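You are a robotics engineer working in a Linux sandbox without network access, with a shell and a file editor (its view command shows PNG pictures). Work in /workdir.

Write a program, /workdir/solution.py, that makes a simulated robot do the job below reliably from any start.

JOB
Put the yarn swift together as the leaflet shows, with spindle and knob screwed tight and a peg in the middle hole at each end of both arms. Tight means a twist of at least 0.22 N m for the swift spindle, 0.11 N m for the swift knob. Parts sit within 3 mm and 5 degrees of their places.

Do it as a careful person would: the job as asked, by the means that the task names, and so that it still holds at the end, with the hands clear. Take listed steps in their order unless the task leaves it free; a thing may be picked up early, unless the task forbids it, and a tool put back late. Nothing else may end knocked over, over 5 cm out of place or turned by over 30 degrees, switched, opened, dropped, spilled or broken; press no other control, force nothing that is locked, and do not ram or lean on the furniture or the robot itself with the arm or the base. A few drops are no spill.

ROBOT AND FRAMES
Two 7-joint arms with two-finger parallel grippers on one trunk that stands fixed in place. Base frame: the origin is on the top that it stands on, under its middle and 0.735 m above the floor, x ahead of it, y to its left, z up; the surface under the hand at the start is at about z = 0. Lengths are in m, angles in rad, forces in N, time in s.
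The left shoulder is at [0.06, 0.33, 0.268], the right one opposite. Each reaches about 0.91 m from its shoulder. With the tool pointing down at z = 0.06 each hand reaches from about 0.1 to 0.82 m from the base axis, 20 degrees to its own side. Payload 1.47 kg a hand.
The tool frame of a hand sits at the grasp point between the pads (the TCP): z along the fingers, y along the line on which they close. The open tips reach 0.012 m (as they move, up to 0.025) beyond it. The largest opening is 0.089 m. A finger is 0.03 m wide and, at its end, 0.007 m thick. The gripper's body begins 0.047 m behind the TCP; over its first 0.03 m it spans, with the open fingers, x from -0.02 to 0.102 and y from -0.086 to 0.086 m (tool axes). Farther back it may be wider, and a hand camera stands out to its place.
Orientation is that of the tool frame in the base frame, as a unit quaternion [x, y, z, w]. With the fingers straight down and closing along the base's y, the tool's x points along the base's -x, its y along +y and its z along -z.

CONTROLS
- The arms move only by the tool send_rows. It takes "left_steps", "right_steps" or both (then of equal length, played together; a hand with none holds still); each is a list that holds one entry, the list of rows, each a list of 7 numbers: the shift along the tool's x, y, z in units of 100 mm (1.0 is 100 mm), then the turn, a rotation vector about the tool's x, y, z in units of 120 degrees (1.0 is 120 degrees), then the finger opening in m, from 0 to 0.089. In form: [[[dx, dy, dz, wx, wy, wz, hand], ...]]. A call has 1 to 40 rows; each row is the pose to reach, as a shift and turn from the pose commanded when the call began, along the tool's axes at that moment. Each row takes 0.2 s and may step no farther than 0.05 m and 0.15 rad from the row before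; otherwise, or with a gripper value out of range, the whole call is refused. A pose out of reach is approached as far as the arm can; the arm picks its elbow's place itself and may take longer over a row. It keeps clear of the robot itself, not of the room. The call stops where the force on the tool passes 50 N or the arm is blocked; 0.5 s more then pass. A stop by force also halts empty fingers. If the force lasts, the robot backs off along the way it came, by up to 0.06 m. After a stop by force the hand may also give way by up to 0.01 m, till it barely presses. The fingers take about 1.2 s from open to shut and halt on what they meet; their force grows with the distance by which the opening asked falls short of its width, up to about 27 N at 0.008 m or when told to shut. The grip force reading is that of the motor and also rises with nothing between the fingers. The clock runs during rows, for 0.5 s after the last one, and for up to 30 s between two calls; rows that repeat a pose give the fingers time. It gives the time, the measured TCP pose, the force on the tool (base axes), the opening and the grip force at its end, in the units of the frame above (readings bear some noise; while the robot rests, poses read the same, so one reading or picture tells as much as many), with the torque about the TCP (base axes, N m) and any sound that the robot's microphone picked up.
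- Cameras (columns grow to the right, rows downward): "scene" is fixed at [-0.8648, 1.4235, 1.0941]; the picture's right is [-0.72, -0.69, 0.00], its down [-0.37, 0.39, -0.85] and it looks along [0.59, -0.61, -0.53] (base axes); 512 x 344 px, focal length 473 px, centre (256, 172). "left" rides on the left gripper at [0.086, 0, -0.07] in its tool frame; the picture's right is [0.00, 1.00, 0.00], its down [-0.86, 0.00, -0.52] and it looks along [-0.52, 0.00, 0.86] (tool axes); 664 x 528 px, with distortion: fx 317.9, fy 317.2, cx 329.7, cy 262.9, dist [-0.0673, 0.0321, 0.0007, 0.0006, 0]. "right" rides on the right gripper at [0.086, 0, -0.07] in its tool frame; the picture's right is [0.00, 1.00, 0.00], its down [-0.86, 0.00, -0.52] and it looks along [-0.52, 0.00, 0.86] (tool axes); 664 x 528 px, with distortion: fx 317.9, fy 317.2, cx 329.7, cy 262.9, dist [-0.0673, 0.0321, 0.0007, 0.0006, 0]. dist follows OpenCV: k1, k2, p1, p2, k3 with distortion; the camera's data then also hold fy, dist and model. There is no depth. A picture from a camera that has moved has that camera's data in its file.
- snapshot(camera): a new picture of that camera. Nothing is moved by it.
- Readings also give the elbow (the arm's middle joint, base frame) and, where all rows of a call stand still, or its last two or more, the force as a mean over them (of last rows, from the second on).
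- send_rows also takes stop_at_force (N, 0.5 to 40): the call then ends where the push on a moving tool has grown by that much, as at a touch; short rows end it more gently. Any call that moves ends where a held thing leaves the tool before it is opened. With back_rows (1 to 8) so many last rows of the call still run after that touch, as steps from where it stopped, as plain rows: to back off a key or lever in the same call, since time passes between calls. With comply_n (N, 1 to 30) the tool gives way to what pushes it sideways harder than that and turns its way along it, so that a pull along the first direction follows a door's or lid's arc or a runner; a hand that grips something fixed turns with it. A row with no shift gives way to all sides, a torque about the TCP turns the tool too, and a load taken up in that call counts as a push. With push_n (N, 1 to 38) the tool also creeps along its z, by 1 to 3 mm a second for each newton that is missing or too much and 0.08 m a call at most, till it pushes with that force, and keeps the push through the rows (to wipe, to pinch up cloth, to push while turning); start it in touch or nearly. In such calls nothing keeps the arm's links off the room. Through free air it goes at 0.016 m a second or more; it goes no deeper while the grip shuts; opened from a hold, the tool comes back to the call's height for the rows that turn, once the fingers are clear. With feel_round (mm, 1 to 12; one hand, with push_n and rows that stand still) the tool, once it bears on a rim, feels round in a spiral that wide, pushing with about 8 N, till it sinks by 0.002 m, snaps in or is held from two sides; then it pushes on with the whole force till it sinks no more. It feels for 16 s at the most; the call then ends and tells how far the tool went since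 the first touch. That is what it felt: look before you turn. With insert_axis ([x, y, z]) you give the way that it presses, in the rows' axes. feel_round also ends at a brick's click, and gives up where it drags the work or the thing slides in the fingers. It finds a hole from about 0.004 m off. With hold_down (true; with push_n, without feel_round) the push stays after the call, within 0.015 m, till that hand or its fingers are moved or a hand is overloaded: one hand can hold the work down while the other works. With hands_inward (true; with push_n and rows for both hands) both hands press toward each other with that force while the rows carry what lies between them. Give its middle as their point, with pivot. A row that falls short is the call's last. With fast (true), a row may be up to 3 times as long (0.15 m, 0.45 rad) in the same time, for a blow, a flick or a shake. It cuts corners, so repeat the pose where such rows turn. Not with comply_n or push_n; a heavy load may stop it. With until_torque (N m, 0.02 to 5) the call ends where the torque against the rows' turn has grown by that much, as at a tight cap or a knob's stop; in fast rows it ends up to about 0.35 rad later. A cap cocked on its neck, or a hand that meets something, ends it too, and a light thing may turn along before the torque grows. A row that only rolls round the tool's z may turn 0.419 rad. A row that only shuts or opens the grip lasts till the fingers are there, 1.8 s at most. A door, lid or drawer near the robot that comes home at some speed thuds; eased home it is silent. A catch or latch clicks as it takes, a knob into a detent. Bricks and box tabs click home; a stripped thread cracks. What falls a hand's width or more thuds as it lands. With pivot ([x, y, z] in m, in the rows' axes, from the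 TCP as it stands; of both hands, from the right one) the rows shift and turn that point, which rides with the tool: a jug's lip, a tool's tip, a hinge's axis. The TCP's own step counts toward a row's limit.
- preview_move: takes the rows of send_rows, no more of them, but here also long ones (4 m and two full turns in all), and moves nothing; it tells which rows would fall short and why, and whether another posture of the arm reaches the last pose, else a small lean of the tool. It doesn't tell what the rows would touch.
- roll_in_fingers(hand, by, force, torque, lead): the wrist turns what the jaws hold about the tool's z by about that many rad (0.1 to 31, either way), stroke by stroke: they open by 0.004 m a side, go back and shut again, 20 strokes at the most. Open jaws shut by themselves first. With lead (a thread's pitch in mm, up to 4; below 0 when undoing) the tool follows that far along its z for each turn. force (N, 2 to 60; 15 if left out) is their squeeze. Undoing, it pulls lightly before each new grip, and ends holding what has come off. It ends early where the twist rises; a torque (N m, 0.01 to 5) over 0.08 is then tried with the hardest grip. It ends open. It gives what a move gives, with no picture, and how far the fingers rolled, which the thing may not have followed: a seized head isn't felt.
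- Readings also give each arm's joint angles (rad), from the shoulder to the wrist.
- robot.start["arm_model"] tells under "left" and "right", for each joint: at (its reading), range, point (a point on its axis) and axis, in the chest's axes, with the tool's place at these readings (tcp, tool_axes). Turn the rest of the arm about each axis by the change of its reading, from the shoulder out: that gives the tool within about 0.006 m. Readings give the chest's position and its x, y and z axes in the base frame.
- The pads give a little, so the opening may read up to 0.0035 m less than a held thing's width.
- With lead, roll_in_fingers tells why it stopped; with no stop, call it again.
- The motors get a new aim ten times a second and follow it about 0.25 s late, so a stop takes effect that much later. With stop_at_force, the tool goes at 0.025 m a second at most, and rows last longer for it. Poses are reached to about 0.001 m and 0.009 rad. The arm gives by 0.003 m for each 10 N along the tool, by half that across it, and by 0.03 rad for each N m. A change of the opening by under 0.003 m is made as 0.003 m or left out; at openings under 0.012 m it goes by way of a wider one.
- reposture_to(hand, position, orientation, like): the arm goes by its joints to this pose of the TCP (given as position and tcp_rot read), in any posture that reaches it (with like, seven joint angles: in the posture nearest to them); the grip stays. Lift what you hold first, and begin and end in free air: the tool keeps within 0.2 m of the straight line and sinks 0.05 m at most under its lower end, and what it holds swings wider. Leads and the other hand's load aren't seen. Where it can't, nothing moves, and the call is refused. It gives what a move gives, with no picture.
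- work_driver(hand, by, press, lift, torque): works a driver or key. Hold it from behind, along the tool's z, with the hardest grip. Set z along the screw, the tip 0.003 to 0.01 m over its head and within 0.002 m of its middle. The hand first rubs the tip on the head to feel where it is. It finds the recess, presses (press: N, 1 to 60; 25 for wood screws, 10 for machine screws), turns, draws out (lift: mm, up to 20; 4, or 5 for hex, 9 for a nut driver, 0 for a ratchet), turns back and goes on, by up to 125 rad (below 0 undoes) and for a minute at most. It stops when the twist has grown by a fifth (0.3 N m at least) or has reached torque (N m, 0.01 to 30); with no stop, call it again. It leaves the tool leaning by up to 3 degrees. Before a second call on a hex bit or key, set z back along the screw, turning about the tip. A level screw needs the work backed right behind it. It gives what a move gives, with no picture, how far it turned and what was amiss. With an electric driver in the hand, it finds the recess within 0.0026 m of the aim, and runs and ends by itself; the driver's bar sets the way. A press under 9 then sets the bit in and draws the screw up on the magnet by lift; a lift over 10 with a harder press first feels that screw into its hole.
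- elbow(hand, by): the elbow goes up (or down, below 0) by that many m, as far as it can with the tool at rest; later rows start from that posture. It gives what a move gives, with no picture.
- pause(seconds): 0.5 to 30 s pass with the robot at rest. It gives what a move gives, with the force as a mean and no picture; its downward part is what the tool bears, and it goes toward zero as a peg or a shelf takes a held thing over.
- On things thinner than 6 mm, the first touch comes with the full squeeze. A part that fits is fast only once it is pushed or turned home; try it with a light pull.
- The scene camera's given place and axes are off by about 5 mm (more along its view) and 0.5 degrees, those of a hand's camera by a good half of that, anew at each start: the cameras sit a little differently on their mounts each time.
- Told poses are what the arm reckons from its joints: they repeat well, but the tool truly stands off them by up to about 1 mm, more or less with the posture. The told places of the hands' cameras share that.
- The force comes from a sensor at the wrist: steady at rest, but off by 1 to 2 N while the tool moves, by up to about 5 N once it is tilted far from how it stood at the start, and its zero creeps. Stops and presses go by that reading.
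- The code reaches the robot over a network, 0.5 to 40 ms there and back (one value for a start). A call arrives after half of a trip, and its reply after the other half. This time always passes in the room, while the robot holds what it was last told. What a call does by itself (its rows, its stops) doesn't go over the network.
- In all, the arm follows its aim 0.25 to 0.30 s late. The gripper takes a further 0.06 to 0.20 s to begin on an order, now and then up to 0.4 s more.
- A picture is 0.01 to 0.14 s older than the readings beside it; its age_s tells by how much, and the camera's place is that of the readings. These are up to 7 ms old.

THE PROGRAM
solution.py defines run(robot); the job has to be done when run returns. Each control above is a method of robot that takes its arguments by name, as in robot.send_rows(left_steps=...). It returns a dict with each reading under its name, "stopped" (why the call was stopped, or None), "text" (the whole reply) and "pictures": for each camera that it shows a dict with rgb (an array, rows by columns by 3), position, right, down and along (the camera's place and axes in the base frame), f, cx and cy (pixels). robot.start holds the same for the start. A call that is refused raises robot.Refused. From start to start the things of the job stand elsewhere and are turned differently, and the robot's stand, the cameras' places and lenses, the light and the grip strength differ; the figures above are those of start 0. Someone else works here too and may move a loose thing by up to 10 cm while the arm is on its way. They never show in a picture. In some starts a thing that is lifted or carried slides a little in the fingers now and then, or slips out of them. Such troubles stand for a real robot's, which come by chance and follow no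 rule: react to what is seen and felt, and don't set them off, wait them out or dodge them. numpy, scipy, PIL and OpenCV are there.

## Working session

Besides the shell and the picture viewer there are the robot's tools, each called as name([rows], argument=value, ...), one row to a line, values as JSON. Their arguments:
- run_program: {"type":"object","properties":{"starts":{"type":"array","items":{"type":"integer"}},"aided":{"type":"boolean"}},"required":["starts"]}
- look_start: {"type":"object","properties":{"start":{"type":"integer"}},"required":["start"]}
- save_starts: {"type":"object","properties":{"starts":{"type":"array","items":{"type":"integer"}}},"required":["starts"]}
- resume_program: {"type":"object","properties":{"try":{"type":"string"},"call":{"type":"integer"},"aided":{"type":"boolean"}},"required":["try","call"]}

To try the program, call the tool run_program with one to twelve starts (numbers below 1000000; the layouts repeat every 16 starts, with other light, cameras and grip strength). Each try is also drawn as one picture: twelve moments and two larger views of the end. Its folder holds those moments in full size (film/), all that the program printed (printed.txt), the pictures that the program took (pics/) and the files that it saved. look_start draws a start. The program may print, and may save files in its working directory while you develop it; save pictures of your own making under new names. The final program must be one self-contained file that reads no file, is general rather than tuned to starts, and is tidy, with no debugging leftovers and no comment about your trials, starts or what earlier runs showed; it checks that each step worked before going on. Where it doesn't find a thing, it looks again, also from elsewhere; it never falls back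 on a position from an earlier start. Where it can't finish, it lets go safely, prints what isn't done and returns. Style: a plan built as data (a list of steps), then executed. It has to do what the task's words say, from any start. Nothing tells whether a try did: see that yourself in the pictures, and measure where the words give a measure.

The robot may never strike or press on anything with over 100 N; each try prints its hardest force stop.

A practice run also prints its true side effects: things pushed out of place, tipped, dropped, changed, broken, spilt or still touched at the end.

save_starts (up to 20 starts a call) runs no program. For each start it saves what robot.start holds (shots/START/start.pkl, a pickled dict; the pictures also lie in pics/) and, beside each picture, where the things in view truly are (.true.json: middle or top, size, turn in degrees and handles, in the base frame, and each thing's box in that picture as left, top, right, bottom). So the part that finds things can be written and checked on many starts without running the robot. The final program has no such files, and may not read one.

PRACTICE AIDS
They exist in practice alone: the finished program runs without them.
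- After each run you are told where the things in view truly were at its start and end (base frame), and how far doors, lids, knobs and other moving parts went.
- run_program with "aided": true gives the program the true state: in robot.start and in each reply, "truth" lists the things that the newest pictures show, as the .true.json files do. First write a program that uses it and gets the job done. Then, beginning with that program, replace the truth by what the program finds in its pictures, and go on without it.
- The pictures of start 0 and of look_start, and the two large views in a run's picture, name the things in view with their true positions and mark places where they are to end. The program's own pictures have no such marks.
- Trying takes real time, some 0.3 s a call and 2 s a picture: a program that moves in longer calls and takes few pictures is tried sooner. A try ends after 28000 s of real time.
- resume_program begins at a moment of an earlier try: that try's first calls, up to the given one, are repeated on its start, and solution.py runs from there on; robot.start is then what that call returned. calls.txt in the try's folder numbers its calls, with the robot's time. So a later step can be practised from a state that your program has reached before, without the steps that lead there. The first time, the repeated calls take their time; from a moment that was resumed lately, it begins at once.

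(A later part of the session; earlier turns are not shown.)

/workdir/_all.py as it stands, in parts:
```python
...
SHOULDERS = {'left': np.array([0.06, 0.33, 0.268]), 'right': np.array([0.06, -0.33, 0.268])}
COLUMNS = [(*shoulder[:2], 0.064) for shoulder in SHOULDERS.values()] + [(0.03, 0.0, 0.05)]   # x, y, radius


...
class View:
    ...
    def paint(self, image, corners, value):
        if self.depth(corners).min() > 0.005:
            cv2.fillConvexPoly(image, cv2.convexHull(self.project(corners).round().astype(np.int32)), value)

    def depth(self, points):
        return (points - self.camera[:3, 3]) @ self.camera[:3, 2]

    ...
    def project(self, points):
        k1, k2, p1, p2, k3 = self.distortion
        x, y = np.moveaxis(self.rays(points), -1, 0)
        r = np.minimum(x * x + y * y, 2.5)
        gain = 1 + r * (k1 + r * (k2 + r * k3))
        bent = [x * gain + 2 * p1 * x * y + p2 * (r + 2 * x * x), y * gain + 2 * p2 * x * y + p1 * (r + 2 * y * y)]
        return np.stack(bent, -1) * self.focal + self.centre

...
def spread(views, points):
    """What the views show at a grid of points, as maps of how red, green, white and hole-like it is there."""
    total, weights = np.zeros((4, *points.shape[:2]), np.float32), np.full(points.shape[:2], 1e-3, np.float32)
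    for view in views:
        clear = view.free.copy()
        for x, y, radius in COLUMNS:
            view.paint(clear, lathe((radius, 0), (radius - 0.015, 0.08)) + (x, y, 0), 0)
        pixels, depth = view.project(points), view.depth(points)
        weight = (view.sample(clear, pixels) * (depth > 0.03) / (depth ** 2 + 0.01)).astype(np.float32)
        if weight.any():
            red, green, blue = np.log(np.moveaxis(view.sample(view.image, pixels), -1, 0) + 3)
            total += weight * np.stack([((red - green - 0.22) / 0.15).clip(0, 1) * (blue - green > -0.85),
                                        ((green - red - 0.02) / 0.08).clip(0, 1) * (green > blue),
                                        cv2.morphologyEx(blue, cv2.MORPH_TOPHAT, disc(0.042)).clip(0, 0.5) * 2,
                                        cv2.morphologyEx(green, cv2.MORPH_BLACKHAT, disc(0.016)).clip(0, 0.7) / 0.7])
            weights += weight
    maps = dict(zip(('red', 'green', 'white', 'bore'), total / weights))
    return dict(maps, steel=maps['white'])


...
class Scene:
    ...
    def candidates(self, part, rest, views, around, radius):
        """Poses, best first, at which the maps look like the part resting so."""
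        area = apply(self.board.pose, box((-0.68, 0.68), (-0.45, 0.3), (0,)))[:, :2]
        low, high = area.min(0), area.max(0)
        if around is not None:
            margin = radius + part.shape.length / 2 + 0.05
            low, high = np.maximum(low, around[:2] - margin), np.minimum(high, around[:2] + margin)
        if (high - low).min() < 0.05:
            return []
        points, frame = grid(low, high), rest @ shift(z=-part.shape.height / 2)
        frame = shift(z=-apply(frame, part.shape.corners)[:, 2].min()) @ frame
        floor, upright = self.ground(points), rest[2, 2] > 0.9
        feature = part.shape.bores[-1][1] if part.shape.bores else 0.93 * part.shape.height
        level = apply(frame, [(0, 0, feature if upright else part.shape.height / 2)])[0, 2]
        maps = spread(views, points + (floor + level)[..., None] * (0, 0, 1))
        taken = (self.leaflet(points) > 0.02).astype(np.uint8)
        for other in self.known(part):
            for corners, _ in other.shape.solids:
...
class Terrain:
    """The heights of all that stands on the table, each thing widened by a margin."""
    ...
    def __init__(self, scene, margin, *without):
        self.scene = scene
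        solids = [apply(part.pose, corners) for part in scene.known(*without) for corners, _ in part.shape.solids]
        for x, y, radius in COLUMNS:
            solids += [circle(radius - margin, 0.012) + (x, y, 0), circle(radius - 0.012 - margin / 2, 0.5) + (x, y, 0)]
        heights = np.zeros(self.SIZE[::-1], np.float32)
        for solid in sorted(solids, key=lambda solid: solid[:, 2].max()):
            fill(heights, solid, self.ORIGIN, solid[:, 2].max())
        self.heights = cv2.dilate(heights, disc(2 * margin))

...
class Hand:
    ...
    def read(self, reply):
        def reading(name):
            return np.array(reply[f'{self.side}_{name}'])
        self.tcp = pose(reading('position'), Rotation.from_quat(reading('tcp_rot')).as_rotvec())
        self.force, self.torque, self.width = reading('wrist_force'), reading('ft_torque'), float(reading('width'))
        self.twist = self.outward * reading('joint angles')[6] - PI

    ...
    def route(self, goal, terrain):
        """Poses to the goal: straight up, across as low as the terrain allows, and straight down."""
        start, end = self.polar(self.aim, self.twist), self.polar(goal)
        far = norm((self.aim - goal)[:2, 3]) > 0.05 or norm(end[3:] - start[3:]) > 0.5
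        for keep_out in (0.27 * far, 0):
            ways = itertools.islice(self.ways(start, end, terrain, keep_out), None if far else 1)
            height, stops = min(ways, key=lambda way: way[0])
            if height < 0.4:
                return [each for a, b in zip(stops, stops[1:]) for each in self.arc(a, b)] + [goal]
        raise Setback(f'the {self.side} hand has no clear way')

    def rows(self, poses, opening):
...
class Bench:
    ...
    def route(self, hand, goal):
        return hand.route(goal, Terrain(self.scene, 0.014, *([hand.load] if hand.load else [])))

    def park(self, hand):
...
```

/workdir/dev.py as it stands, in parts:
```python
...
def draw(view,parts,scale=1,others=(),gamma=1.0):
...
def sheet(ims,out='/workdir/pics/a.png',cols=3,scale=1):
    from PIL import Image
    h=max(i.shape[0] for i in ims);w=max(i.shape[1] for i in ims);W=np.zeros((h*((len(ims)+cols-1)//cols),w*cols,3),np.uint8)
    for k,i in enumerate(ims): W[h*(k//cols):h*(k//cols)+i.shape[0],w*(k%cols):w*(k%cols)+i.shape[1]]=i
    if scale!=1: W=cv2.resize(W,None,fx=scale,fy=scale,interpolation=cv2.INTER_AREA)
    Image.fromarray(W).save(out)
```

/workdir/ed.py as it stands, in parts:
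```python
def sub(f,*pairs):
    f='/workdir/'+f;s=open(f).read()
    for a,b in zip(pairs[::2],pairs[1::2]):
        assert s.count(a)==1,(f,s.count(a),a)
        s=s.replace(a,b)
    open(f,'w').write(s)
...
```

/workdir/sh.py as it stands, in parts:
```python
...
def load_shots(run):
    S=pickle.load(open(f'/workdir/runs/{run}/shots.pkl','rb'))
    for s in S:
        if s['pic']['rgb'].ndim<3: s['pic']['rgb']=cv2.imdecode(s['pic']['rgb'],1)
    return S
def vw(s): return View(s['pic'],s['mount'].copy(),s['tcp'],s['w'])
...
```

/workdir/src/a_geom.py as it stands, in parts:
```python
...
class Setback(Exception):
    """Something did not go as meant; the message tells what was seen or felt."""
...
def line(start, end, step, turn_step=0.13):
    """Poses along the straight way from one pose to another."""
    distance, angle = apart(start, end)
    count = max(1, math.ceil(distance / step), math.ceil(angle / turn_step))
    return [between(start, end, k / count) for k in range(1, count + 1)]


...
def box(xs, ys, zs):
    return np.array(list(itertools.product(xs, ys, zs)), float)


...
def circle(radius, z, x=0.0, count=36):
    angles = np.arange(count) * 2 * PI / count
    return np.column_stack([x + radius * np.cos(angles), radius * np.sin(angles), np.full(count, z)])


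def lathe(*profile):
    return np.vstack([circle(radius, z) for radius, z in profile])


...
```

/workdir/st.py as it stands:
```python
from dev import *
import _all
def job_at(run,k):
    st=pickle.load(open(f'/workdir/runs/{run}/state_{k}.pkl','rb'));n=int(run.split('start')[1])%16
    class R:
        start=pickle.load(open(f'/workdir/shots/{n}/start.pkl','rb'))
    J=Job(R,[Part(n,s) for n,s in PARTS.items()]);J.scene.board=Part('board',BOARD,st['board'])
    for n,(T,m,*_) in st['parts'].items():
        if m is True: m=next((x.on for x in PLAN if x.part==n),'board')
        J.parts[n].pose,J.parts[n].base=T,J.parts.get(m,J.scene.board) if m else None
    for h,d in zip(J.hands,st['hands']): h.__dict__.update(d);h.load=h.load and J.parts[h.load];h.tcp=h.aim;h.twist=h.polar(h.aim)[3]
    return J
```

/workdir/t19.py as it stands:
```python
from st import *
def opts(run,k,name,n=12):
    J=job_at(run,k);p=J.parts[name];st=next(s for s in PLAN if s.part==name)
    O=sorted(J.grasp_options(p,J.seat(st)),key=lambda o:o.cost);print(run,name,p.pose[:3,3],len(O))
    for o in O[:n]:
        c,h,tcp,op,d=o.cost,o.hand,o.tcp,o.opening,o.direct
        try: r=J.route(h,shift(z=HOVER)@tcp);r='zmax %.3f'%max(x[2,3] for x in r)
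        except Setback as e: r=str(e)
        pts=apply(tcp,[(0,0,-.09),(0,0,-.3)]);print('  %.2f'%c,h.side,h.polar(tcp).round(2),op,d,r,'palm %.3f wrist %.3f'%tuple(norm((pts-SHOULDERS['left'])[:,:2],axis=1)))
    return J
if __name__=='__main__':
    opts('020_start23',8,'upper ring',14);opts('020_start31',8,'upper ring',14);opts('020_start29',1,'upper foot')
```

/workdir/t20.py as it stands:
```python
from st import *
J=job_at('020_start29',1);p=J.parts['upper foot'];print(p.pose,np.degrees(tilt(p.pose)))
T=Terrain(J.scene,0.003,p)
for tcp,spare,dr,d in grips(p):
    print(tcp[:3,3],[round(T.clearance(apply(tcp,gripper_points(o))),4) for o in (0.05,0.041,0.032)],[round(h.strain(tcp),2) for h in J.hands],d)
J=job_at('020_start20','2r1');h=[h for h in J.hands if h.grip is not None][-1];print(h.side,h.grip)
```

```bash
cd /workdir && python t20.py; python t19.py; ls runs/020_start29 runs/020_start29/film | head -40; cat sh.py lg.py; grep -n "" runs/020_start29/log.txt | head -5
```

```text
[[ 0.1799 -0.9681 -0.1744  0.133 ]
 [ 0.9828  0.1844 -0.0101  0.0688]
 [ 0.042  -0.1696  0.9846  0.0055]
 [ 0.      0.      0.      1.    ]] 10.061807289152124
[0.1378 0.1054 0.0349] [np.float64(-0.3928), np.float64(-0.3928), np.float64(-0.3928)] [np.float64(0.01), inf] True
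[0.1408 0.1221 0.0356] [np.float64(-0.3921), np.float64(-0.3921), np.float64(-0.3921)] [np.float64(0.15), inf] True
[0.1309 0.068  0.0333] [np.float64(-0.4234), np.float64(-0.4234), np.float64(-0.4234)] [np.float64(0.0), inf] False
[0.1241 0.0307 0.0317] [np.float64(-0.437), np.float64(-0.438), np.float64(-0.4389)] [np.float64(0.15), np.float64(0.0)] True
[0.121 0.014 0.031] [np.float64(-0.4377), np.float64(-0.4387), np.float64(-0.4396)] [np.float64(0.15), np.float64(0.0)] True
[0.1309 0.068  0.0333] [np.float64(-0.2999), np.float64(-0.2999), np.float64(-0.2999)] [np.float64(0.15), np.float64(0.0)] False
right [[ 0.1203 -0.0042  0.9927 -0.012 ]
 [ 0.0153 -0.9999 -0.006   0.0001]
 [ 0.9926  0.0159 -0.1203  0.0149]
 [ 0.      0.      0.      1.    ]]
020_start23 upper ring [0.1585 0.3339 0.009 ] 15
  1.79 left [ 0.1   0.04  0.04 -3.18  0.01  0.25] 0.048 True zmax 0.142 palm 0.126 wrist 0.178
  2.55 right [ 0.67  1.42  0.04 -4.56  0.25  0.04] 0.048 True zmax 0.326 palm 0.126 wrist 0.178
  5.90 left [ 0.1   0.04  0.04 -3.18  0.02  0.42] 0.048 False zmax 0.143 palm 0.137 wrist 0.223
  5.95 left [ 0.1   0.04  0.04 -2.92 -0.09  0.41] 0.048 False zmax 0.143 palm 0.136 wrist 0.221
  5.96 left [ 0.1   0.04  0.04 -3.18  0.02  0.55] 0.048 False zmax 0.143 palm 0.150 wrist 0.260
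  6.01 left [ 0.1   0.05  0.04 -2.93 -0.12  0.54] 0.048 False zmax 0.143 palm 0.149 wrist 0.259
  6.09 left [ 0.1   0.06  0.04 -2.68 -0.25  0.49] 0.048 False zmax 0.143 palm 0.146 wrist 0.253
  6.16 left [ 0.11  0.02  0.04 -0.28  0.21  0.72] 0.048 False the left hand has no clear way palm 0.165 wrist 0.307
  6.20 left [ 0.1   0.07  0.04 -2.43 -0.36  0.42] 0.048 False zmax 0.143 palm 0.141 wrist 0.243
  6.25 left [ 0.11  0.09  0.04 -5.85 -0.4   0.86] 0.048 False zmax 0.144 palm 0.178 wrist 0.346
  6.33 left [ 0.11  0.11  0.04 -5.61 -0.59  0.74] 0.048 False zmax 0.144 palm 0.171 wrist 0.335
  6.45 left [ 0.11  0.13  0.04 -5.37 -0.75  0.58] 0.048 False the left hand has no clear way palm 0.161 wrist 0.319
  6.68 right [ 0.67  1.41  0.04 -1.68  0.75 -0.08] 0.048 False the right hand has no clear way palm 0.165 wrist 0.307
  6.76 right [ 0.67  1.42  0.04 -4.56  0.42  0.06] 0.048 False zmax 0.327 palm 0.137 wrist 0.223
020_start31 upper ring [ 0.0591  0.2486 -0.    ] 7
  6.13 left [ 0.09 -1.58  0.03 -3.13 -0.01  0.55] 0.048 False zmax 0.330 palm 0.133 wrist 0.243
  6.18 left [ 0.09 -1.6   0.03 -3.38  0.13  0.53] 0.048 False the left hand has no clear way palm 0.132 wrist 0.241
  6.19 left [ 0.09 -1.57  0.03 -2.88 -0.14  0.53] 0.048 False the left hand has no clear way palm 0.132 wrist 0.241
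  6.29 right [ 0.57  1.56  0.03 -2.61  0.48 -0.82] 0.048 False the right hand has no clear way palm 0.160 wrist 0.328
  6.35 right [ 0.57  1.57  0.03 -0.27 -0.14 -0.53] 0.048 False the right hand has no clear way palm 0.132 wrist 0.241
  6.36 right [ 0.57  1.57  0.03 -6.02  0.14 -0.53] 0.048 False the right hand has no clear way palm 0.132 wrist 0.241
  6.42 left [ 0.09 -1.52  0.03 -5.81 -0.43  0.85] 0.048 False the left hand has no clear way palm 0.160 wrist 0.328
020_start29 upper foot [0.133  0.0688 0.0055] 0
runs/020_start29:
calls.txt
film
film.png
log.txt
pics
printed.txt
shots.pkl
solution.py
state_1.pkl
state_17.pkl
state_1r1.pkl
state_1r2.pkl
state_1r3.pkl

runs/020_start29/film:
00_0s.png
01_16s.png
02_21s.png
03_33s.png
04_46s.png
05_54s.png
06_68s.png
07_77s.png
08_92s.png
09_129s.png
10_139s.png
11_153s.png
"""sh.py RUN idx[:r:k]... : logged shots with the believed parts (blue on edge / red not)"""
from dev import *
import _all
def load_shots(run):
    S=pickle.load(open(f'/workdir/runs/{run}/shots.pkl','rb'))
    for s in S:
        if s['pic']['rgb'].ndim<3: s['pic']['rgb']=cv2.imdecode(s['pic']['rgb'],1)
    return S
def vw(s): return View(s['pic'],s['mount'].copy(),s['tcp'],s['w'])
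def parts_of(d):
    P={n:Part(n,PARTS.get(n,RACK),T) for n,(T,m) in d.items() if T is not None}
    for n,(T,m) in d.items():
        if m is True: m=next((x.on for x in PLAN if x.part==n),'board')
        if m and n in P: P[n].base=P.get(m,P[n])
    return P
def marked(view,parts,scale=1,gamma=0.75):
    im=draw(view,[],scale,gamma=gamma);S=[silhouettes(view,p) for p in parts]
    for k,p in enumerate(parts):
        o=outline(view,p,S[k],[s for j,g in enumerate(S) if j!=k for s in g])
        if o and len(o[0])>2:
            px=view.project(o[0]);off,st=find_edges(view,px,o[1],o[2],o[4],2)
            for u,a,b in zip(px,off,st): cv2.circle(im,tuple(((u+0.5)*scale-0.5).round().astype(int)),0 if scale<2 else 1,(0,80,255) if abs(a)<1.3 and b>4 else (255,255,0) if b<=4 else (255,0,255),-1)
    return im
if __name__=='__main__':
    S=load_shots(sys.argv[1]);ims=[]
    for a in sys.argv[2:]:
        a=a.split(':');i=int(a[0]);s=S[i];v=vw(s);P=parts_of(s.get('after',s['before']))
        if len(a)>1:
            r=int(a[1]);k=max(1,round(300/r));im=marked(v,list(P.values()),k)
            c=v.project(P[a[2].replace('_',' ')].middle if len(a)>2 else apply(s['tcp'],[(0,0,0.035)])[0]).round().astype(int);u=min(max(c[0],r),664-r);w=min(max(c[1],r),528-r)
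            im=im[(w-r)*k:(w+r)*k,(u-r)*k:(u+r)*k].copy()
        else: im=marked(v,list(P.values()))
        cv2.putText(im,str(i),(5,22),0,0.7,(255,255,255),2);ims.append(im)
    sheet(ims,cols=min(3,len(ims)) if len(ims)!=4 else 2)
"""lg.py RUN from to [all]: compact log between calls"""
import sys,re
run,a,b=sys.argv[1],int(sys.argv[2]),int(sys.argv[3]);al=len(sys.argv)>4;n=0
for l in open(f'/workdir/runs/{run}/log.txt'):
    m=re.match(r'\s+#(\d+) ',l)
    if m: n=int(m.group(1))
    if not a<=n<=b: continue
    if l.startswith('      M') and not (al and sys.argv[4]=='M'): continue
    if m and 'shot' in l: print('  '+l.strip(),end=' ');continue
    if m and not al and '{' not in l and 'stopped' not in l: continue
    if m and not al and 'stopped' not in l and "'stop_at_force': 5}" in l: continue
    l=re.sub(r' T \[[^]]*\]','',l) if not al else l
    l=re.sub(r"\((\w+) hand\)|np\.|'|array| \d+\.\ds$|true \[[^]]*\]",'',l.rstrip())
    l=l.replace('stop_at_force: ','saf').replace('until_torque: ','ut').replace('push_n: ','p').replace('stopped in row ','@').replace('lower ','l').replace('upper ','u').replace('preview: ','pv ').replace(' hand would fall short: ',' ')
    l=re.sub(r' t0\.[0-2]\)',')',l);l=re.sub(r'\s+',' ',l).replace('[ ','[')
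    print(l[:int(__import__('os').environ.get('W',210))])
1:=== STEP 0 call 0
2:=== take_stock 
3:      #1 4s send r n19  [ 131.  -744.   329.7] w88.8 F [-0.1 -0.3  0.4] T [ 0.05 -0.02  0.  ] 
4:      #2 9s send l n22  [439.8 514.3 326.4] w88.8 F [0.3 0.  0.1] T [0.   0.05 0.  ] 
5:      #3 13s send l n17  [212.2 668.3 331.8] w88.8 F [ 0.   0.1 -0.1] T [-0.01  0.01  0.  ] 
```

View /workdir/start0/pics/000_scene.png

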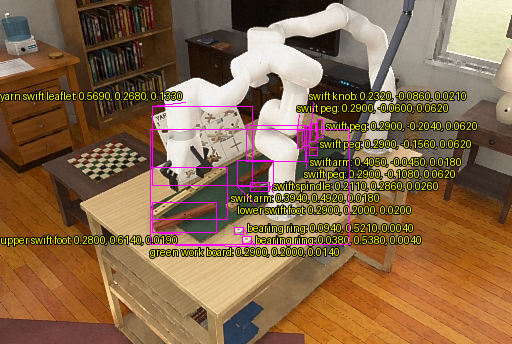

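```bash
cd /workdir && cat > t21.py <<'E'
from sh import *
S=load_shots('020_start29');ims=[]
for i,s in enumerate(S):
    v=vw(s);P=np.array([(0.03,0,0.0),(0.03,0,0.1)]);px=v.project(P)
    print(i,s['side'],v.camera[:3,3].round(3),px.round().tolist(),v.depth(P).round(2))
E
python t21.py; cat dev.py
```

```text
0 left [0.245 0.739 0.41 ] [[382.0, 491.0], [389.0, 545.0]] [0.7 0.6]
1 left [0.473 0.507 0.409] [[472.0, 446.0], [495.0, 500.0]] [0.63 0.54]
2 left [0.481 0.177 0.408] [[519.0, 352.0], [557.0, 400.0]] [0.52 0.43]
3 left [ 0.264 -0.069  0.408] [[455.0, 247.0], [487.0, 281.0]] [0.44 0.35]
4 right [ 0.244 -0.74   0.409] [[280.0, 490.0], [273.0, 544.0]] [0.7  0.61]
5 right [ 0.473 -0.504  0.41 ] [[186.0, 446.0], [164.0, 499.0]] [0.63 0.54]
6 right [ 0.48  -0.177  0.41 ] [[141.0, 353.0], [104.0, 401.0]] [0.53 0.44]
7 right [0.263 0.069 0.41 ] [[204.0, 244.0], [173.0, 278.0]] [0.44 0.35]
8 left [ 0.367 -0.039  0.27 ] [[410.0, 369.0], [431.0, 448.0]] [0.4  0.31]
9 left [0.305 0.082 0.17 ] [[-35.0, 300.0], [-316.0, 461.0]] [0.21 0.13]
10 left [ 0.374 -0.006  0.145] [[336.0, 487.0], [338.0, 650.0]] [0.3  0.22]
11 left [ 0.284 -0.088  0.145] [[853.0, 242.0], [1445.0, 438.0]] [0.16 0.08]
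12 left [ 0.202 -0.005  0.169] [[381.0, -1121.0], [860.0, -11147.0]] [ 0.06 -0.03]
13 right [0.295 0.082 0.271] [[55.0, 203.0], [-69.0, 257.0]] [0.29 0.2 ]
14 right [ 0.203 -0.017  0.17 ] [[584.0, -1028.0], [3163.0, -11061.0]] [ 0.06 -0.03]
15 right [0.259 0.078 0.147] [[-300.0, 64.0], [-1648.0, 55.0]] [0.13 0.04]
16 right [0.37  0.022 0.146] [[247.0, 481.0], [212.0, 648.0]] [0.3  0.21]
17 right [ 0.32  -0.083  0.171] [[634.0, 351.0], [835.0, 518.0]] [0.24 0.16]
18 right [ 0.456 -0.005  0.334] [[231.0, 370.0], [211.0, 431.0]] [0.49 0.41]
19 right [0.237 0.153 0.336] [[158.0, 231.0], [107.0, 277.0]] [0.37 0.28]
20 right [ 0.455 -0.005  0.336] [[229.0, 370.0], [210.0, 431.0]] [0.49 0.4 ]
21 right [0.237 0.153 0.337] [[158.0, 231.0], [107.0, 277.0]] [0.37 0.28]
22 right [ 0.455 -0.004  0.336] [[229.0, 372.0], [209.0, 433.0]] [0.49 0.4 ]
23 right [0.237 0.153 0.336] [[158.0, 231.0], [108.0, 277.0]] [0.37 0.28]
import sys,pickle,glob,time
import numpy as np
def load(*names):
    g={}
    src=''.join(open(f).read()+'\n\n' for f in sorted(glob.glob('/workdir/src/*.py')) if not names or f.split('/')[-1][0] in names)
    open('/workdir/_all.py','w').write(src)
load()
from _all import *
np.set_printoptions(precision=4,suppress=True,linewidth=170)
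def ypr(T): return Rotation.from_matrix(T[:3,:3]).as_euler('ZYX',degrees=True)
def view_of(s,mount):
    if 'tcp' in s: T=s['tcp']
    else: T=np.eye(4);T[:3,:3]=s['R'];T[:3,3]=s['p']
    return View(s['pic'],mount,T,s['w'])
def draw(view,parts,scale=1,others=(),gamma=1.0):
    im=(255*(view.image.clip(0,255)/255)**gamma).astype(np.uint8)
    e=(view.free^cv2.erode(view.free,np.ones((3,3),np.uint8))).astype(bool);im[e]=(0,255,255)
    im=cv2.resize(im,None,fx=scale,fy=scale,interpolation=cv2.INTER_CUBIC)
    S=[silhouettes(view,p) for p in parts]
    for k,p in enumerate(parts):
        o=outline(view,p,S[k],[s for j,g in enumerate(S) if j!=k for s in g]+[s for q in others for s in silhouettes(view,q)])
        if o:
            for u in view.project(o[0]): cv2.circle(im,tuple(((u+0.5)*scale-0.5).round().astype(int)),0 if scale<2 else 1,(0,0,255) if p.shape is not BOARD else (255,0,255),-1)
    return im
def crop(view,parts,at,r=60,k=4,**kw):
    u,v=view.project(np.array(at)).round().astype(int);im=draw(view,parts,k,**kw);u=min(max(u,r),664-r);v=min(max(v,r),528-r)
    return im[(v-r)*k:(v+r)*k,(u-r)*k:(u+r)*k]
def sheet(ims,out='/workdir/pics/a.png',cols=3,scale=1):
    from PIL import Image
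    h=max(i.shape[0] for i in ims);w=max(i.shape[1] for i in ims);W=np.zeros((h*((len(ims)+cols-1)//cols),w*cols,3),np.uint8)
    for k,i in enumerate(ims): W[h*(k//cols):h*(k//cols)+i.shape[0],w*(k%cols):w*(k%cols)+i.shape[1]]=i
    if scale!=1: W=cv2.resize(W,None,fx=scale,fy=scale,interpolation=cv2.INTER_AREA)
    Image.fromarray(W).save(out)
```

```bash
cd /workdir && cat > t21.py <<'E'
from sh import *
S=load_shots('020_start29');ims=[]
for i in (3,7,2,19):
    s=S[i];v=vw(s);im=draw(v,[],1,gamma=0.7)
    for z in (0,0.05,0.1,0.15,0.2,0.25,0.3):
        for u in v.project(circle(0.038,z)+(0.03,0,0)): cv2.circle(im,tuple(u.round().astype(int)),0,(255,255,0),-1)
    ims.append(im)
sheet(ims,cols=2)
E
python t21.py
```

```text
(no output)
```

View /workdir/pics/a.png

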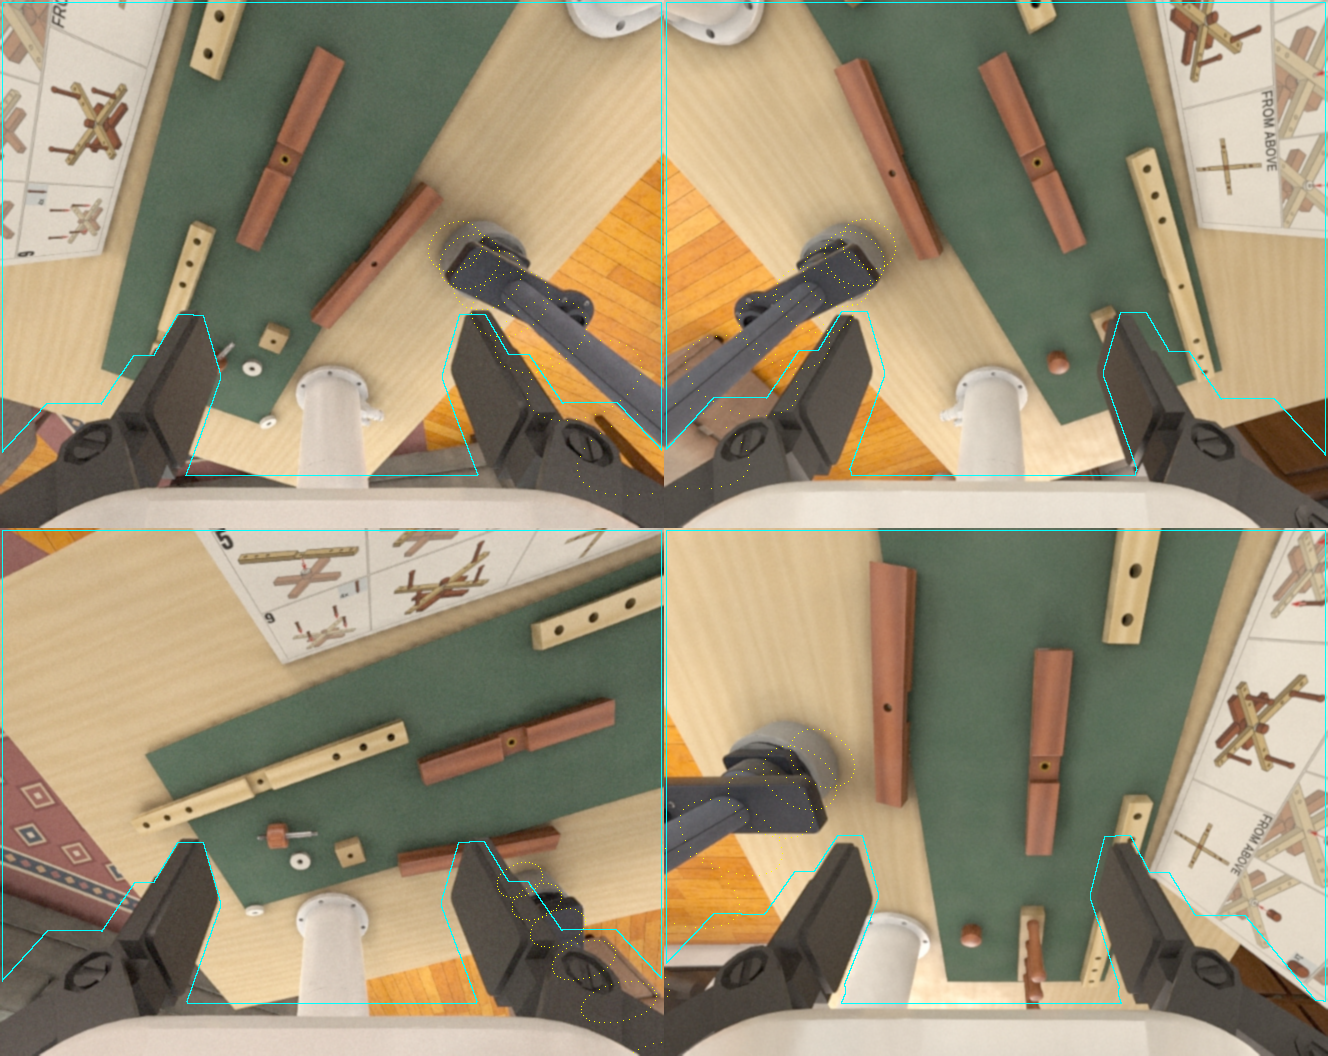

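```bash
cd /workdir && cat > t21.py <<'E'
from sh import *
S=load_shots('020_start29');ims=[]
for i,(u,w) in ((3,(420,200)),(7,(60,200)),(19,(0,170)),(13,(0,130))):
    s=S[i];v=vw(s);im=draw(v,[],4,gamma=0.6)
    im=im[w*4:(w+160)*4,u*4:(u+180)*4].copy()
    for k in range(0,180,20):
        cv2.putText(im,str(u+k),(k*4,12),0,0.4,(255,255,0),1);cv2.line(im,(k*4,0),(k*4,6),(255,255,0))
    for k in range(20,160,20):
        cv2.putText(im,str(w+k),(8,k*4),0,0.4,(255,255,0),1);cv2.line(im,(0,k*4),(6,k*4),(255,255,0))
    ims.append(im)
sheet(ims,cols=2)
E
python t21.py
```

```text
(no output)
```

View /workdir/pics/a.png

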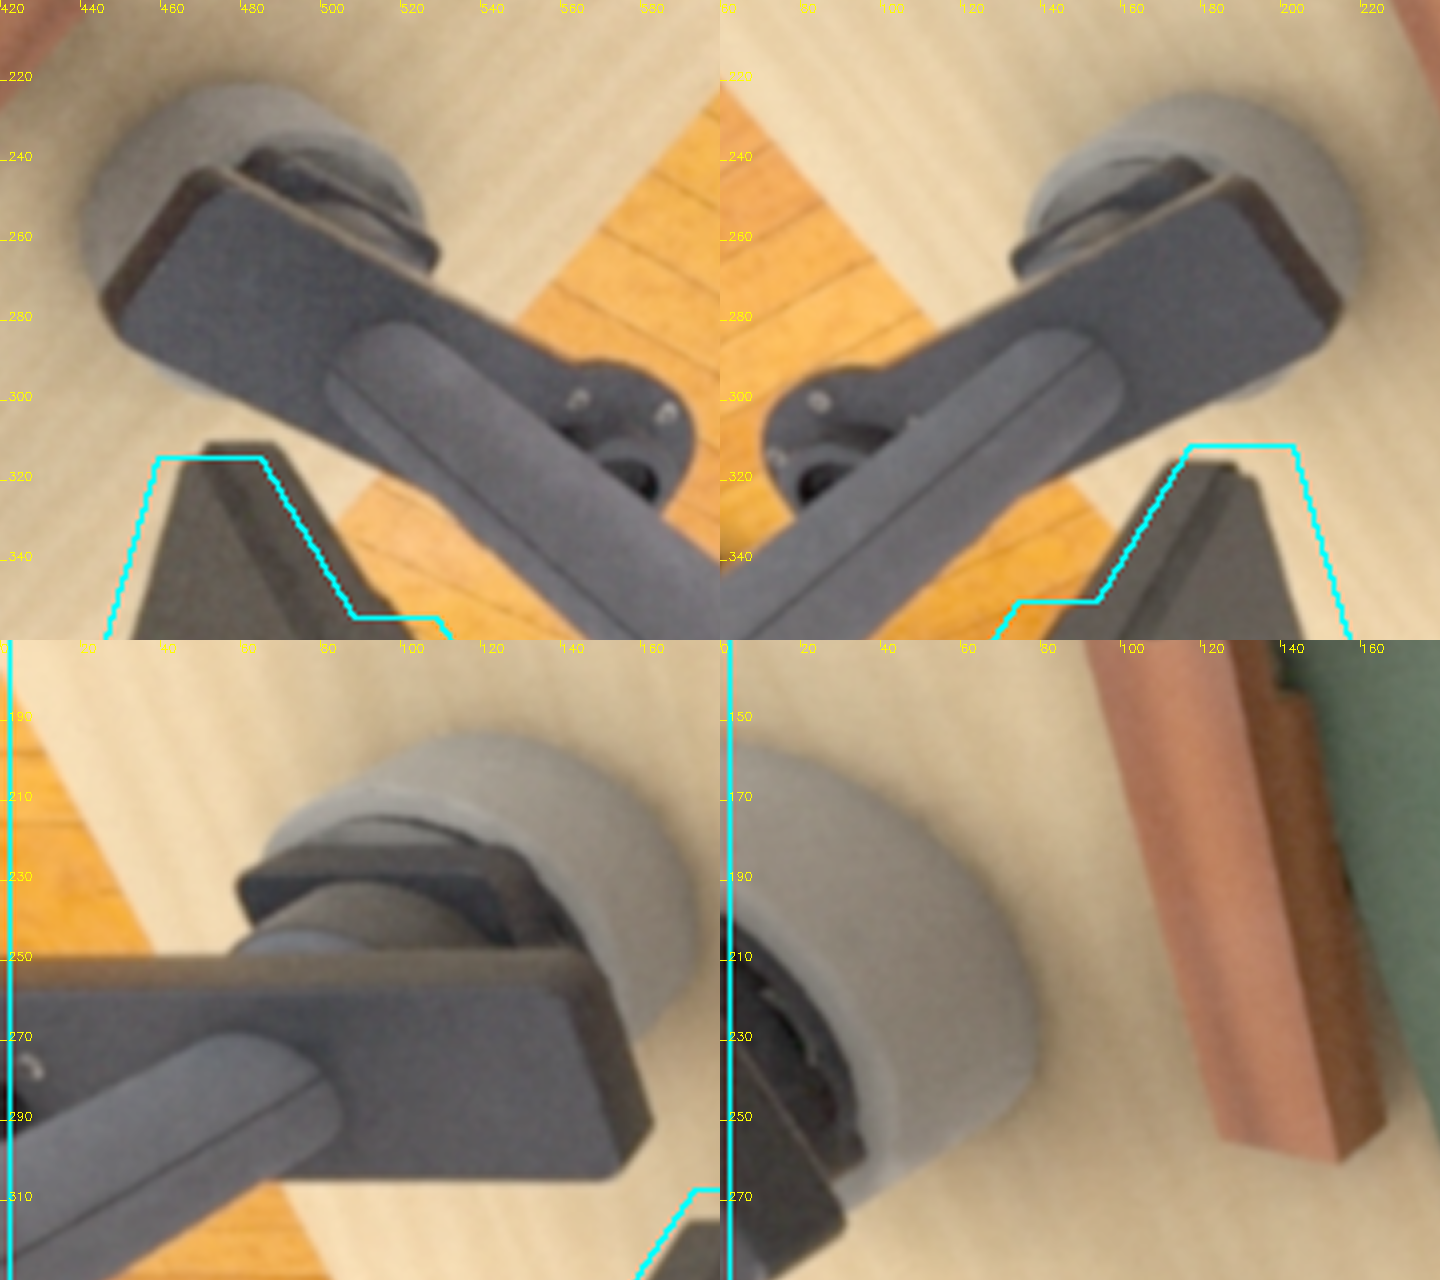

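```bash
cd /workdir && cat > t21.py <<'E'
from sh import *
from scipy.optimize import least_squares
S=load_shots('020_start29');V={i:vw(S[i]) for i in (3,7,19)}
def tri(d):
    r=least_squares(lambda p:np.hstack([V[i].project(p)-np.array(u) for i,u in d.items()]),[0.03,0,0.1]);print(r.x,r.fun.round(1))
tri({3:(474,247),7:(210,283),19:(154,304)})
tri({3:(450,282),7:(188,249),19:(139,258)})
tri({3:(503,290),7:(154,287),19:(83,280)})
for i,u in ((19,(174,240)),(19,(120,194)),(3,(440,255)),(7,(220,258))):
    r=least_squares(lambda p:V[i].project(np.r_[p,0])-np.array(u),[0.03,0]);print(r.x)
E
python t21.py
```

```text
[ 0.0696 -0.0254  0.1048] [ 1.2  2.2  2.7  1.   0.2 -1.3]
[0.0672 0.0202 0.0999] [-0.2 -0.1 -0.4  0.4  0.2 -0.1]
[0.0088 0.0003 0.1043] [-0.   0.5  2.2 -0.1 -1.3 -0.3]
[ 0.0466 -0.0117]
[-0.0009  0.0465]
[0.042  0.0199]
[ 0.0379 -0.0276]
```

```bash
cd /workdir && cat ed.py && python - <<'E'
from ed import *
sub('b_see',"""COLUMNS = [(*shoulder[:2], 0.064) for shoulder in SHOULDERS.values()] + [(0.03, 0.0, 0.05)]   # x, y, radius
""","""# The robot's own pieces on the table, as convex solids: the arms' bases and the mast between them.
STANDS = [*(lathe((radius, 0), (radius, top)) + shoulder * (1, 1, 0)
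            for shoulder in SHOULDERS.values() for radius, top in ((0.064, 0.012), (0.05, 0.5))),
          lathe((0.047, 0), (0.04, 0.06)), box((-0.13, 0.07), (-0.025, 0.025), (0.09, 0.105)),
          lathe((0.018, 0.1), (0.018, 0.5)) - (0.007, 0, 0)]
""")
sub('c_find',"""        for x, y, radius in COLUMNS:
            view.paint(clear, lathe((radius, 0), (radius - 0.015, 0.08)) + (x, y, 0), 0)
""","""        for solid in STANDS:
            view.paint(clear, np.minimum(solid, (1, 1, 0.105)), 0)
""")
sub('d_hand',"""        for x, y, radius in COLUMNS:
            solids += [circle(radius - margin, 0.012) + (x, y, 0), circle(radius - 0.012 - margin / 2, 0.5) + (x, y, 0)]
""","","for solid in sorted(solids, key","for solid in sorted(solids + STANDS, key")
sub('e_work',"""        return hand.route(goal, Terrain(self.scene, 0.014, *([hand.load] if hand.load else [])))
""","""        for margin in (0.014, 0.001):
            if poses := hand.route(goal, Terrain(self.scene, margin, *filter(None, [hand.load]))):
                return poses
        raise Setback(f'the {hand.side} hand has no clear way')
""")
sub('d_hand',"""        raise Setback(f'the {self.side} hand has no clear way')
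""","""        return []
""",'"""Poses to the goal: straight up, across as low as the terrain allows, and straight down."""','"""Poses to the goal, if there is a way: straight up, across as low as the terrain allows, and straight down."""')
E
python t19.py
```

```text
def sub(f,*pairs):
    f='/workdir/'+f;s=open(f).read()
    for a,b in zip(pairs[::2],pairs[1::2]):
        assert s.count(a)==1,(f,s.count(a),a)
        s=s.replace(a,b)
    open(f,'w').write(s)
def cut(f,a,b,new):
    f='/workdir/'+f;s=open(f).read();assert s.count(a)==1,(a,s.count(a));i=s.index(a);j=s.index(b,i+1) if b else len(s)
    open(f,'w').write(s[:i]+new+s[j:])
020_start23 upper ring [0.1585 0.3339 0.009 ] 15
  1.79 left [ 0.1   0.04  0.04 -3.18  0.01  0.25] 0.048 True zmax 0.142 palm 0.126 wrist 0.178
  2.55 right [ 0.67  1.42  0.04 -4.56  0.25  0.04] 0.048 True zmax 0.326 palm 0.126 wrist 0.178
  5.90 left [ 0.1   0.04  0.04 -3.18  0.02  0.42] 0.048 False zmax 0.143 palm 0.137 wrist 0.223
  5.95 left [ 0.1   0.04  0.04 -2.92 -0.09  0.41] 0.048 False zmax 0.143 palm 0.136 wrist 0.221
  5.96 left [ 0.1   0.04  0.04 -3.18  0.02  0.55] 0.048 False zmax 0.143 palm 0.150 wrist 0.260
  6.01 left [ 0.1   0.05  0.04 -2.93 -0.12  0.54] 0.048 False zmax 0.143 palm 0.149 wrist 0.259
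  6.09 left [ 0.1   0.06  0.04 -2.68 -0.25  0.49] 0.048 False zmax 0.143 palm 0.146 wrist 0.253
  6.16 left [ 0.11  0.02  0.04 -0.28  0.21  0.72] 0.048 False the left hand has no clear way palm 0.165 wrist 0.307
  6.20 left [ 0.1   0.07  0.04 -2.43 -0.36  0.42] 0.048 False zmax 0.143 palm 0.141 wrist 0.243
  6.25 left [ 0.11  0.09  0.04 -5.85 -0.4   0.86] 0.048 False zmax 0.144 palm 0.178 wrist 0.346
  6.33 left [ 0.11  0.11  0.04 -5.61 -0.59  0.74] 0.048 False zmax 0.144 palm 0.171 wrist 0.335
  6.45 left [ 0.11  0.13  0.04 -5.37 -0.75  0.58] 0.048 False the left hand has no clear way palm 0.161 wrist 0.319
  6.68 right [ 0.67  1.41  0.04 -1.68  0.75 -0.08] 0.048 False the right hand has no clear way palm 0.165 wrist 0.307
  6.76 right [ 0.67  1.42  0.04 -4.56  0.42  0.06] 0.048 False zmax 0.327 palm 0.137 wrist 0.223
020_start31 upper ring [ 0.0591  0.2486 -0.    ] 7
  6.13 left [ 0.09 -1.58  0.03 -3.13 -0.01  0.55] 0.048 False zmax 0.330 palm 0.133 wrist 0.243
  6.18 left [ 0.09 -1.6   0.03 -3.38  0.13  0.53] 0.048 False the left hand has no clear way palm 0.132 wrist 0.241
  6.19 left [ 0.09 -1.57  0.03 -2.88 -0.14  0.53] 0.048 False the left hand has no clear way palm 0.132 wrist 0.241
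  6.29 right [ 0.57  1.56  0.03 -2.61  0.48 -0.82] 0.048 False the right hand has no clear way palm 0.160 wrist 0.328
  6.35 right [ 0.57  1.57  0.03 -0.27 -0.14 -0.53] 0.048 False the right hand has no clear way palm 0.132 wrist 0.241
  6.36 right [ 0.57  1.57  0.03 -6.02  0.14 -0.53] 0.048 False the right hand has no clear way palm 0.132 wrist 0.241
  6.42 left [ 0.09 -1.52  0.03 -5.81 -0.43  0.85] 0.048 False the left hand has no clear way palm 0.160 wrist 0.328
020_start29 upper foot [0.133  0.0688 0.0055] 0Traceback (most recent call last):
  File "<stdin>", line 2, in <module>
  File "/workdir/ed.py", line 2, in sub
    f='/workdir/'+f;s=open(f).read()
                      ~~~~^^^
FileNotFoundError: [Errno 2] No such file or directory: '/workdir/b_see'
```

```bash
cd /workdir && cat > ed.py <<'E'
def path(f): return '/workdir/'+(f if '.' in f else f'src/{f}.py')
def sub(f,*pairs):
    f=path(f);s=open(f).read()
    for a,b in zip(pairs[::2],pairs[1::2]):
        assert s.count(a)==1,(f,s.count(a),a)
        s=s.replace(a,b)
    open(f,'w').write(s)
def cut(f,a,b,new):
    f=path(f);s=open(f).read();assert s.count(a)==1,(a,s.count(a));i=s.index(a);j=s.index(b,i+1) if b else len(s)
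    open(f,'w').write(s[:i]+new+s[j:])
E
python - <<'E'
from ed import *
sub('b_see',"""COLUMNS = [(*shoulder[:2], 0.064) for shoulder in SHOULDERS.values()] + [(0.03, 0.0, 0.05)]   # x, y, radius
""","""# The robot's own pieces on the table, as convex solids: the arms' bases and the mast between them.
STANDS = [*(lathe((radius, 0), (radius, top)) + shoulder * (1, 1, 0)
            for shoulder in SHOULDERS.values() for radius, top in ((0.062, 0.012), (0.049, 0.5))),
          lathe((0.047, 0), (0.04, 0.06)), box((-0.13, 0.07), (-0.025, 0.025), (0.09, 0.105)),
          lathe((0.018, 0.1), (0.018, 0.5)) - (0.007, 0, 0)]
""")
sub('c_find',"""        for x, y, radius in COLUMNS:
            view.paint(clear, lathe((radius, 0), (radius - 0.015, 0.08)) + (x, y, 0), 0)
""","""        for solid in STANDS:
            view.paint(clear, np.minimum(solid, (1, 1, 0.105)), 0)
""")
sub('d_hand',"""        for x, y, radius in COLUMNS:
            solids += [circle(radius - margin, 0.012) + (x, y, 0), circle(radius - 0.012 - margin / 2, 0.5) + (x, y, 0)]
""","","for solid in sorted(solids, key","for solid in sorted(solids + STANDS, key")
sub('e_work',"""        return hand.route(goal, Terrain(self.scene, 0.014, *([hand.load] if hand.load else [])))
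""","""        for margin in (0.014, 0.001):
            if poses := hand.route(goal, Terrain(self.scene, margin, *filter(None, [hand.load]))):
                return poses
        raise Setback(f'the {hand.side} hand has no clear way')
""")
sub('d_hand',"""        raise Setback(f'the {self.side} hand has no clear way')
""","""        return []
""",'"""Poses to the goal: straight up, across as low as the terrain allows, and straight down."""','"""Poses to the goal, if there is a way: straight up, across as low as the terrain allows, and straight down."""')
E
python t19.py
```

```text
020_start23 upper ring [0.1585 0.3339 0.009 ] 16
  1.79 left [ 0.1   0.04  0.04 -3.18  0.01  0.25] 0.048 True zmax 0.142 palm 0.126 wrist 0.178
  2.55 right [ 0.67  1.42  0.04 -4.56  0.25  0.04] 0.048 True zmax 0.326 palm 0.126 wrist 0.178
  5.90 left [ 0.1   0.04  0.04 -3.18  0.02  0.42] 0.048 False zmax 0.143 palm 0.137 wrist 0.223
  5.95 left [ 0.1   0.04  0.04 -2.92 -0.09  0.41] 0.048 False zmax 0.143 palm 0.136 wrist 0.221
  5.96 left [ 0.1   0.04  0.04 -3.18  0.02  0.55] 0.048 False zmax 0.143 palm 0.150 wrist 0.260
  6.01 left [ 0.1   0.05  0.04 -2.93 -0.12  0.54] 0.048 False zmax 0.143 palm 0.149 wrist 0.259
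  6.09 left [ 0.1   0.06  0.04 -2.68 -0.25  0.49] 0.048 False zmax 0.143 palm 0.146 wrist 0.253
  6.16 left [ 0.11  0.02  0.04 -0.28  0.21  0.72] 0.048 False zmax 0.144 palm 0.165 wrist 0.307
  6.20 left [ 0.1   0.07  0.04 -5.83 -0.33  0.67] 0.048 False zmax 0.143 palm 0.162 wrist 0.302
  6.20 left [ 0.1   0.07  0.04 -2.43 -0.36  0.42] 0.048 False zmax 0.143 palm 0.141 wrist 0.243
  6.25 left [ 0.11  0.09  0.04 -5.85 -0.4   0.86] 0.048 False zmax 0.144 palm 0.178 wrist 0.346
  6.33 left [ 0.11  0.11  0.04 -5.61 -0.59  0.74] 0.048 False zmax 0.144 palm 0.171 wrist 0.335
  6.45 left [ 0.11  0.13  0.04 -5.37 -0.75  0.58] 0.048 False zmax 0.143 palm 0.161 wrist 0.319
  6.68 right [ 0.67  1.41  0.04 -1.68  0.75 -0.08] 0.048 False zmax 0.326 palm 0.165 wrist 0.307
020_start31 upper ring [ 0.0591  0.2486 -0.    ] 8
  6.13 left [ 0.09 -1.58  0.03 -3.13 -0.01  0.55] 0.048 False zmax 0.324 palm 0.133 wrist 0.243
  6.20 right [ 0.57  1.57  0.03 -2.88  0.25 -0.92] 0.048 False zmax 0.144 palm 0.165 wrist 0.335
  6.21 left [ 0.09 -1.6   0.03 -3.38  0.13  0.53] 0.048 False zmax 0.325 palm 0.132 wrist 0.241
  6.21 left [ 0.09 -1.57  0.03 -2.88 -0.14  0.53] 0.048 False zmax 0.325 palm 0.132 wrist 0.241
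  6.29 right [ 0.57  1.56  0.03 -2.61  0.48 -0.82] 0.048 False zmax 0.144 palm 0.160 wrist 0.328
  6.37 right [ 0.57  1.57  0.03 -0.27 -0.14 -0.53] 0.048 False zmax 0.144 palm 0.132 wrist 0.241
  6.38 right [ 0.57  1.57  0.03 -6.02  0.14 -0.53] 0.048 False zmax 0.144 palm 0.132 wrist 0.241
  6.42 left [ 0.09 -1.52  0.03 -5.81 -0.43  0.85] 0.048 False zmax 0.327 palm 0.160 wrist 0.328
020_start29 upper foot [0.133  0.0688 0.0055] 3
  1.17 left [ 0.22 -1.2   0.04 -3.69  0.02  0.04] 0.05 True zmax 0.323 palm 0.226 wrist 0.234
  4.89 right [ 0.4   1.39  0.04 -3.15 -0.   -0.04] 0.05 False zmax 0.099 palm 0.275 wrist 0.283
  5.04 left [ 0.27 -1.31  0.04 -0.45  0.02  0.04] 0.05 False zmax 0.323 palm 0.275 wrist 0.283
```

```bash
cd /workdir && W=260 python lg.py 020_start19 449 475 all | cut -c1-260; grep -n "^46[0-9]\|^47[0-2]" runs/020_start19/calls.txt | cut -c1-200
```

```text
  #449 shot 70 right  sight_swift (sh0.86, [(lfoot, 1.00, (339.2 -49.2 9.0 y91.2)), (larm, 0.95, (339.2 -49.2 63.4 y92.2)), (uarm, 0.83, (339.2 -49.2 63.4 y2.1))], err [0.2 0.8 -0. ] y-89 t0)
 in_place (peg 3, True, sh0.98, d1.0, (483.1 -43.7 81.4 y92.2), err [0.2 1.3 1.1] y5 t0)
=== STEP 15 call 449
=== put peg 4
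 choose_grasp (peg 4, right, [0.282, -0.098, 0.11, -3.044, 0.0, 0.0], 0.038, True_)
 #451 984s send r n18 [340.5 -357.2 159.6] w33.6 F [-0.5 0.2 0.4] T [-0.03 -0.06 0. ]
 #452 984s send r n1 [340.5 -357.2 159.6] w37.6 F [-0.6 0. 0.4] T [-0.01 -0.08 0. ]
  #453 shot 71 right  locate (peg 4, q0.94, (341.3 -358.3 27.0 y-4.6), err [1.3 -0.3 -0.2] y-90 t0)
 choose_grasp (peg 4, right, [0.283, -0.1, 0.11, -3.041, 0.0, 0.0], 0.038, True_)
 #455 986s send r n3 [340.9 -358.5 159.5] w37.6 F [-0.3 0.2 0.1] T [-0.03 -0.03 -0.01]
 #456 990s send r n13 {saf5} [341.4 -358.1 109.7] w37.6 F [-0.3 0.1 0.7] T [-0.01 -0.03 -0.01]
  #457 shot 72 right  #458 991s send r n1 [341.4 -358.2 109.8] w19.6 F [-0.3 0.4 0.8] T [-0.06 -0.04 0. ]
 close_on (peg 4, sh0.90, (341.8 -358.5 26.9 y-4.6), err [1.8 -0.5 -0.4] y-90 t0, grip, (-0.1 0.0 82.9 y4.3 t179.6))
 #459 993s send r n7 [341.6 -358.2 129.7] w19.6 F [-0.8 -0.1 0.1] T [0.01 -0.1 -0.01]
 #461 998s send r n22 [193.9 -55.8 209.9] w19.6 F [-0.5 0.2 0.2] T [-0.04 -0.06 -0.01]
 #462 999s send r n2 [195.6 -54.2 210.8] w19.6 F [-0.5 0.1 0.7] T [-0.02 -0.07 -0.01]
  #463 shot 73 right  sight_load (sh0.80 q0.80, grip, (-0.4 0.3 82.7 y4.3 t179.8), err [-0.2 0.8 -0.1] y7 t0)
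 sight_swift (sh0.83, [(lfoot, 0.60, (338.9 -49.3 9.0 y90.9)), (larm, 0.84, (338.9 -49.3 63.4 y92.2)), (uarm, 0.90, (338.9 -49.3 63.4 y2.1))], err [-0.1 0.7 -0. ] y-89 t0)
 #464 1002s send r n5 [194.4 -54.3 184.5] w19.6 F [-0.2 0.3 0.3] T [-0.04 -0.02 -0.02]
 #465 1007s send r n23 {saf2.5} [194.6 -53.8 162.6] w19.6 F [-0.1 0.3 0.7] T [-0.06 -0.01 -0.01]
 #466 1008s send r n3 [194.5 -53.9 164. ] w19.6 F [-0.3 0.1 0.4] T [-0.01 -0.03 -0.01]
 slip_in (True, over floor -0.1, free, ([-0.5, 0.1, 0.7]))
 #467 1009s send r n2 [194.5 -54. 163.9] w19.6 F [-0.6 0. 0.6] T [0. -0.07 0. ]
 #468 1010s send r n1 [194.5 -54. 163.8] w33.6 F [-0.3 0.3 0.4] T [-0.04 -0.04 -0.01]
 #469 1012s send r n5 [194.5 -54.1 214. ] w33.6 F [-0.4 0.1 0.6] T [-0.01 -0.05 -0.01]
  #470 shot 74 right  sight_swift (sh0.81, [(lfoot, 0.77, (336.3 -48.8 9.0 y92.3)), (larm, 0.84, (336.3 -48.8 63.4 y86.0)), (uarm, 0.85, (336.3 -48.8 63.4 y-2.8))], err [-0.7 0.2 -0. ] y-87 t0)
 in_place (peg 4, False, sh0.05, d1.1, (192.5 -41.5 81.4 y87.2 t1.0), err [-41.9 -75.4 97.1] y-74 t90)
 #471 1032s send r n12 [264.4 -49.3 260.7] w33.6 F [-0.5 0. 0.1] T [0. -0.06 0. ]
  #472 shot 75 right  !! the right hand has no clear way
 #473 1034s send r n8 [411.5 -92.8 259. ] w33.6 F [-0.5 0.5 0.4] T [-0.08 -0.05 -0.01]
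  #474 shot 76 right  #475 1037s send r n13 [290.4 25.7 260.4] w33.6 F [-0.4 0.1 0.4] T [-0.02 -0.04 -0.01]
460:460 993.0 s preview_move
461:461 998.0 s send_rows
462:462 998.9 s send_rows
463:463 998.9 s snapshot
464:464 1001.7 s send_rows
465:465 1006.8 s send_rows
466:466 1008.0 s send_rows
467:467 1008.9 s send_rows
468:468 1010.0 s send_rows
469:469 1011.5 s send_rows
470:470 1011.5 s snapshot
471:471 1031.5 s send_rows
472:472 1031.5 s snapshot
```

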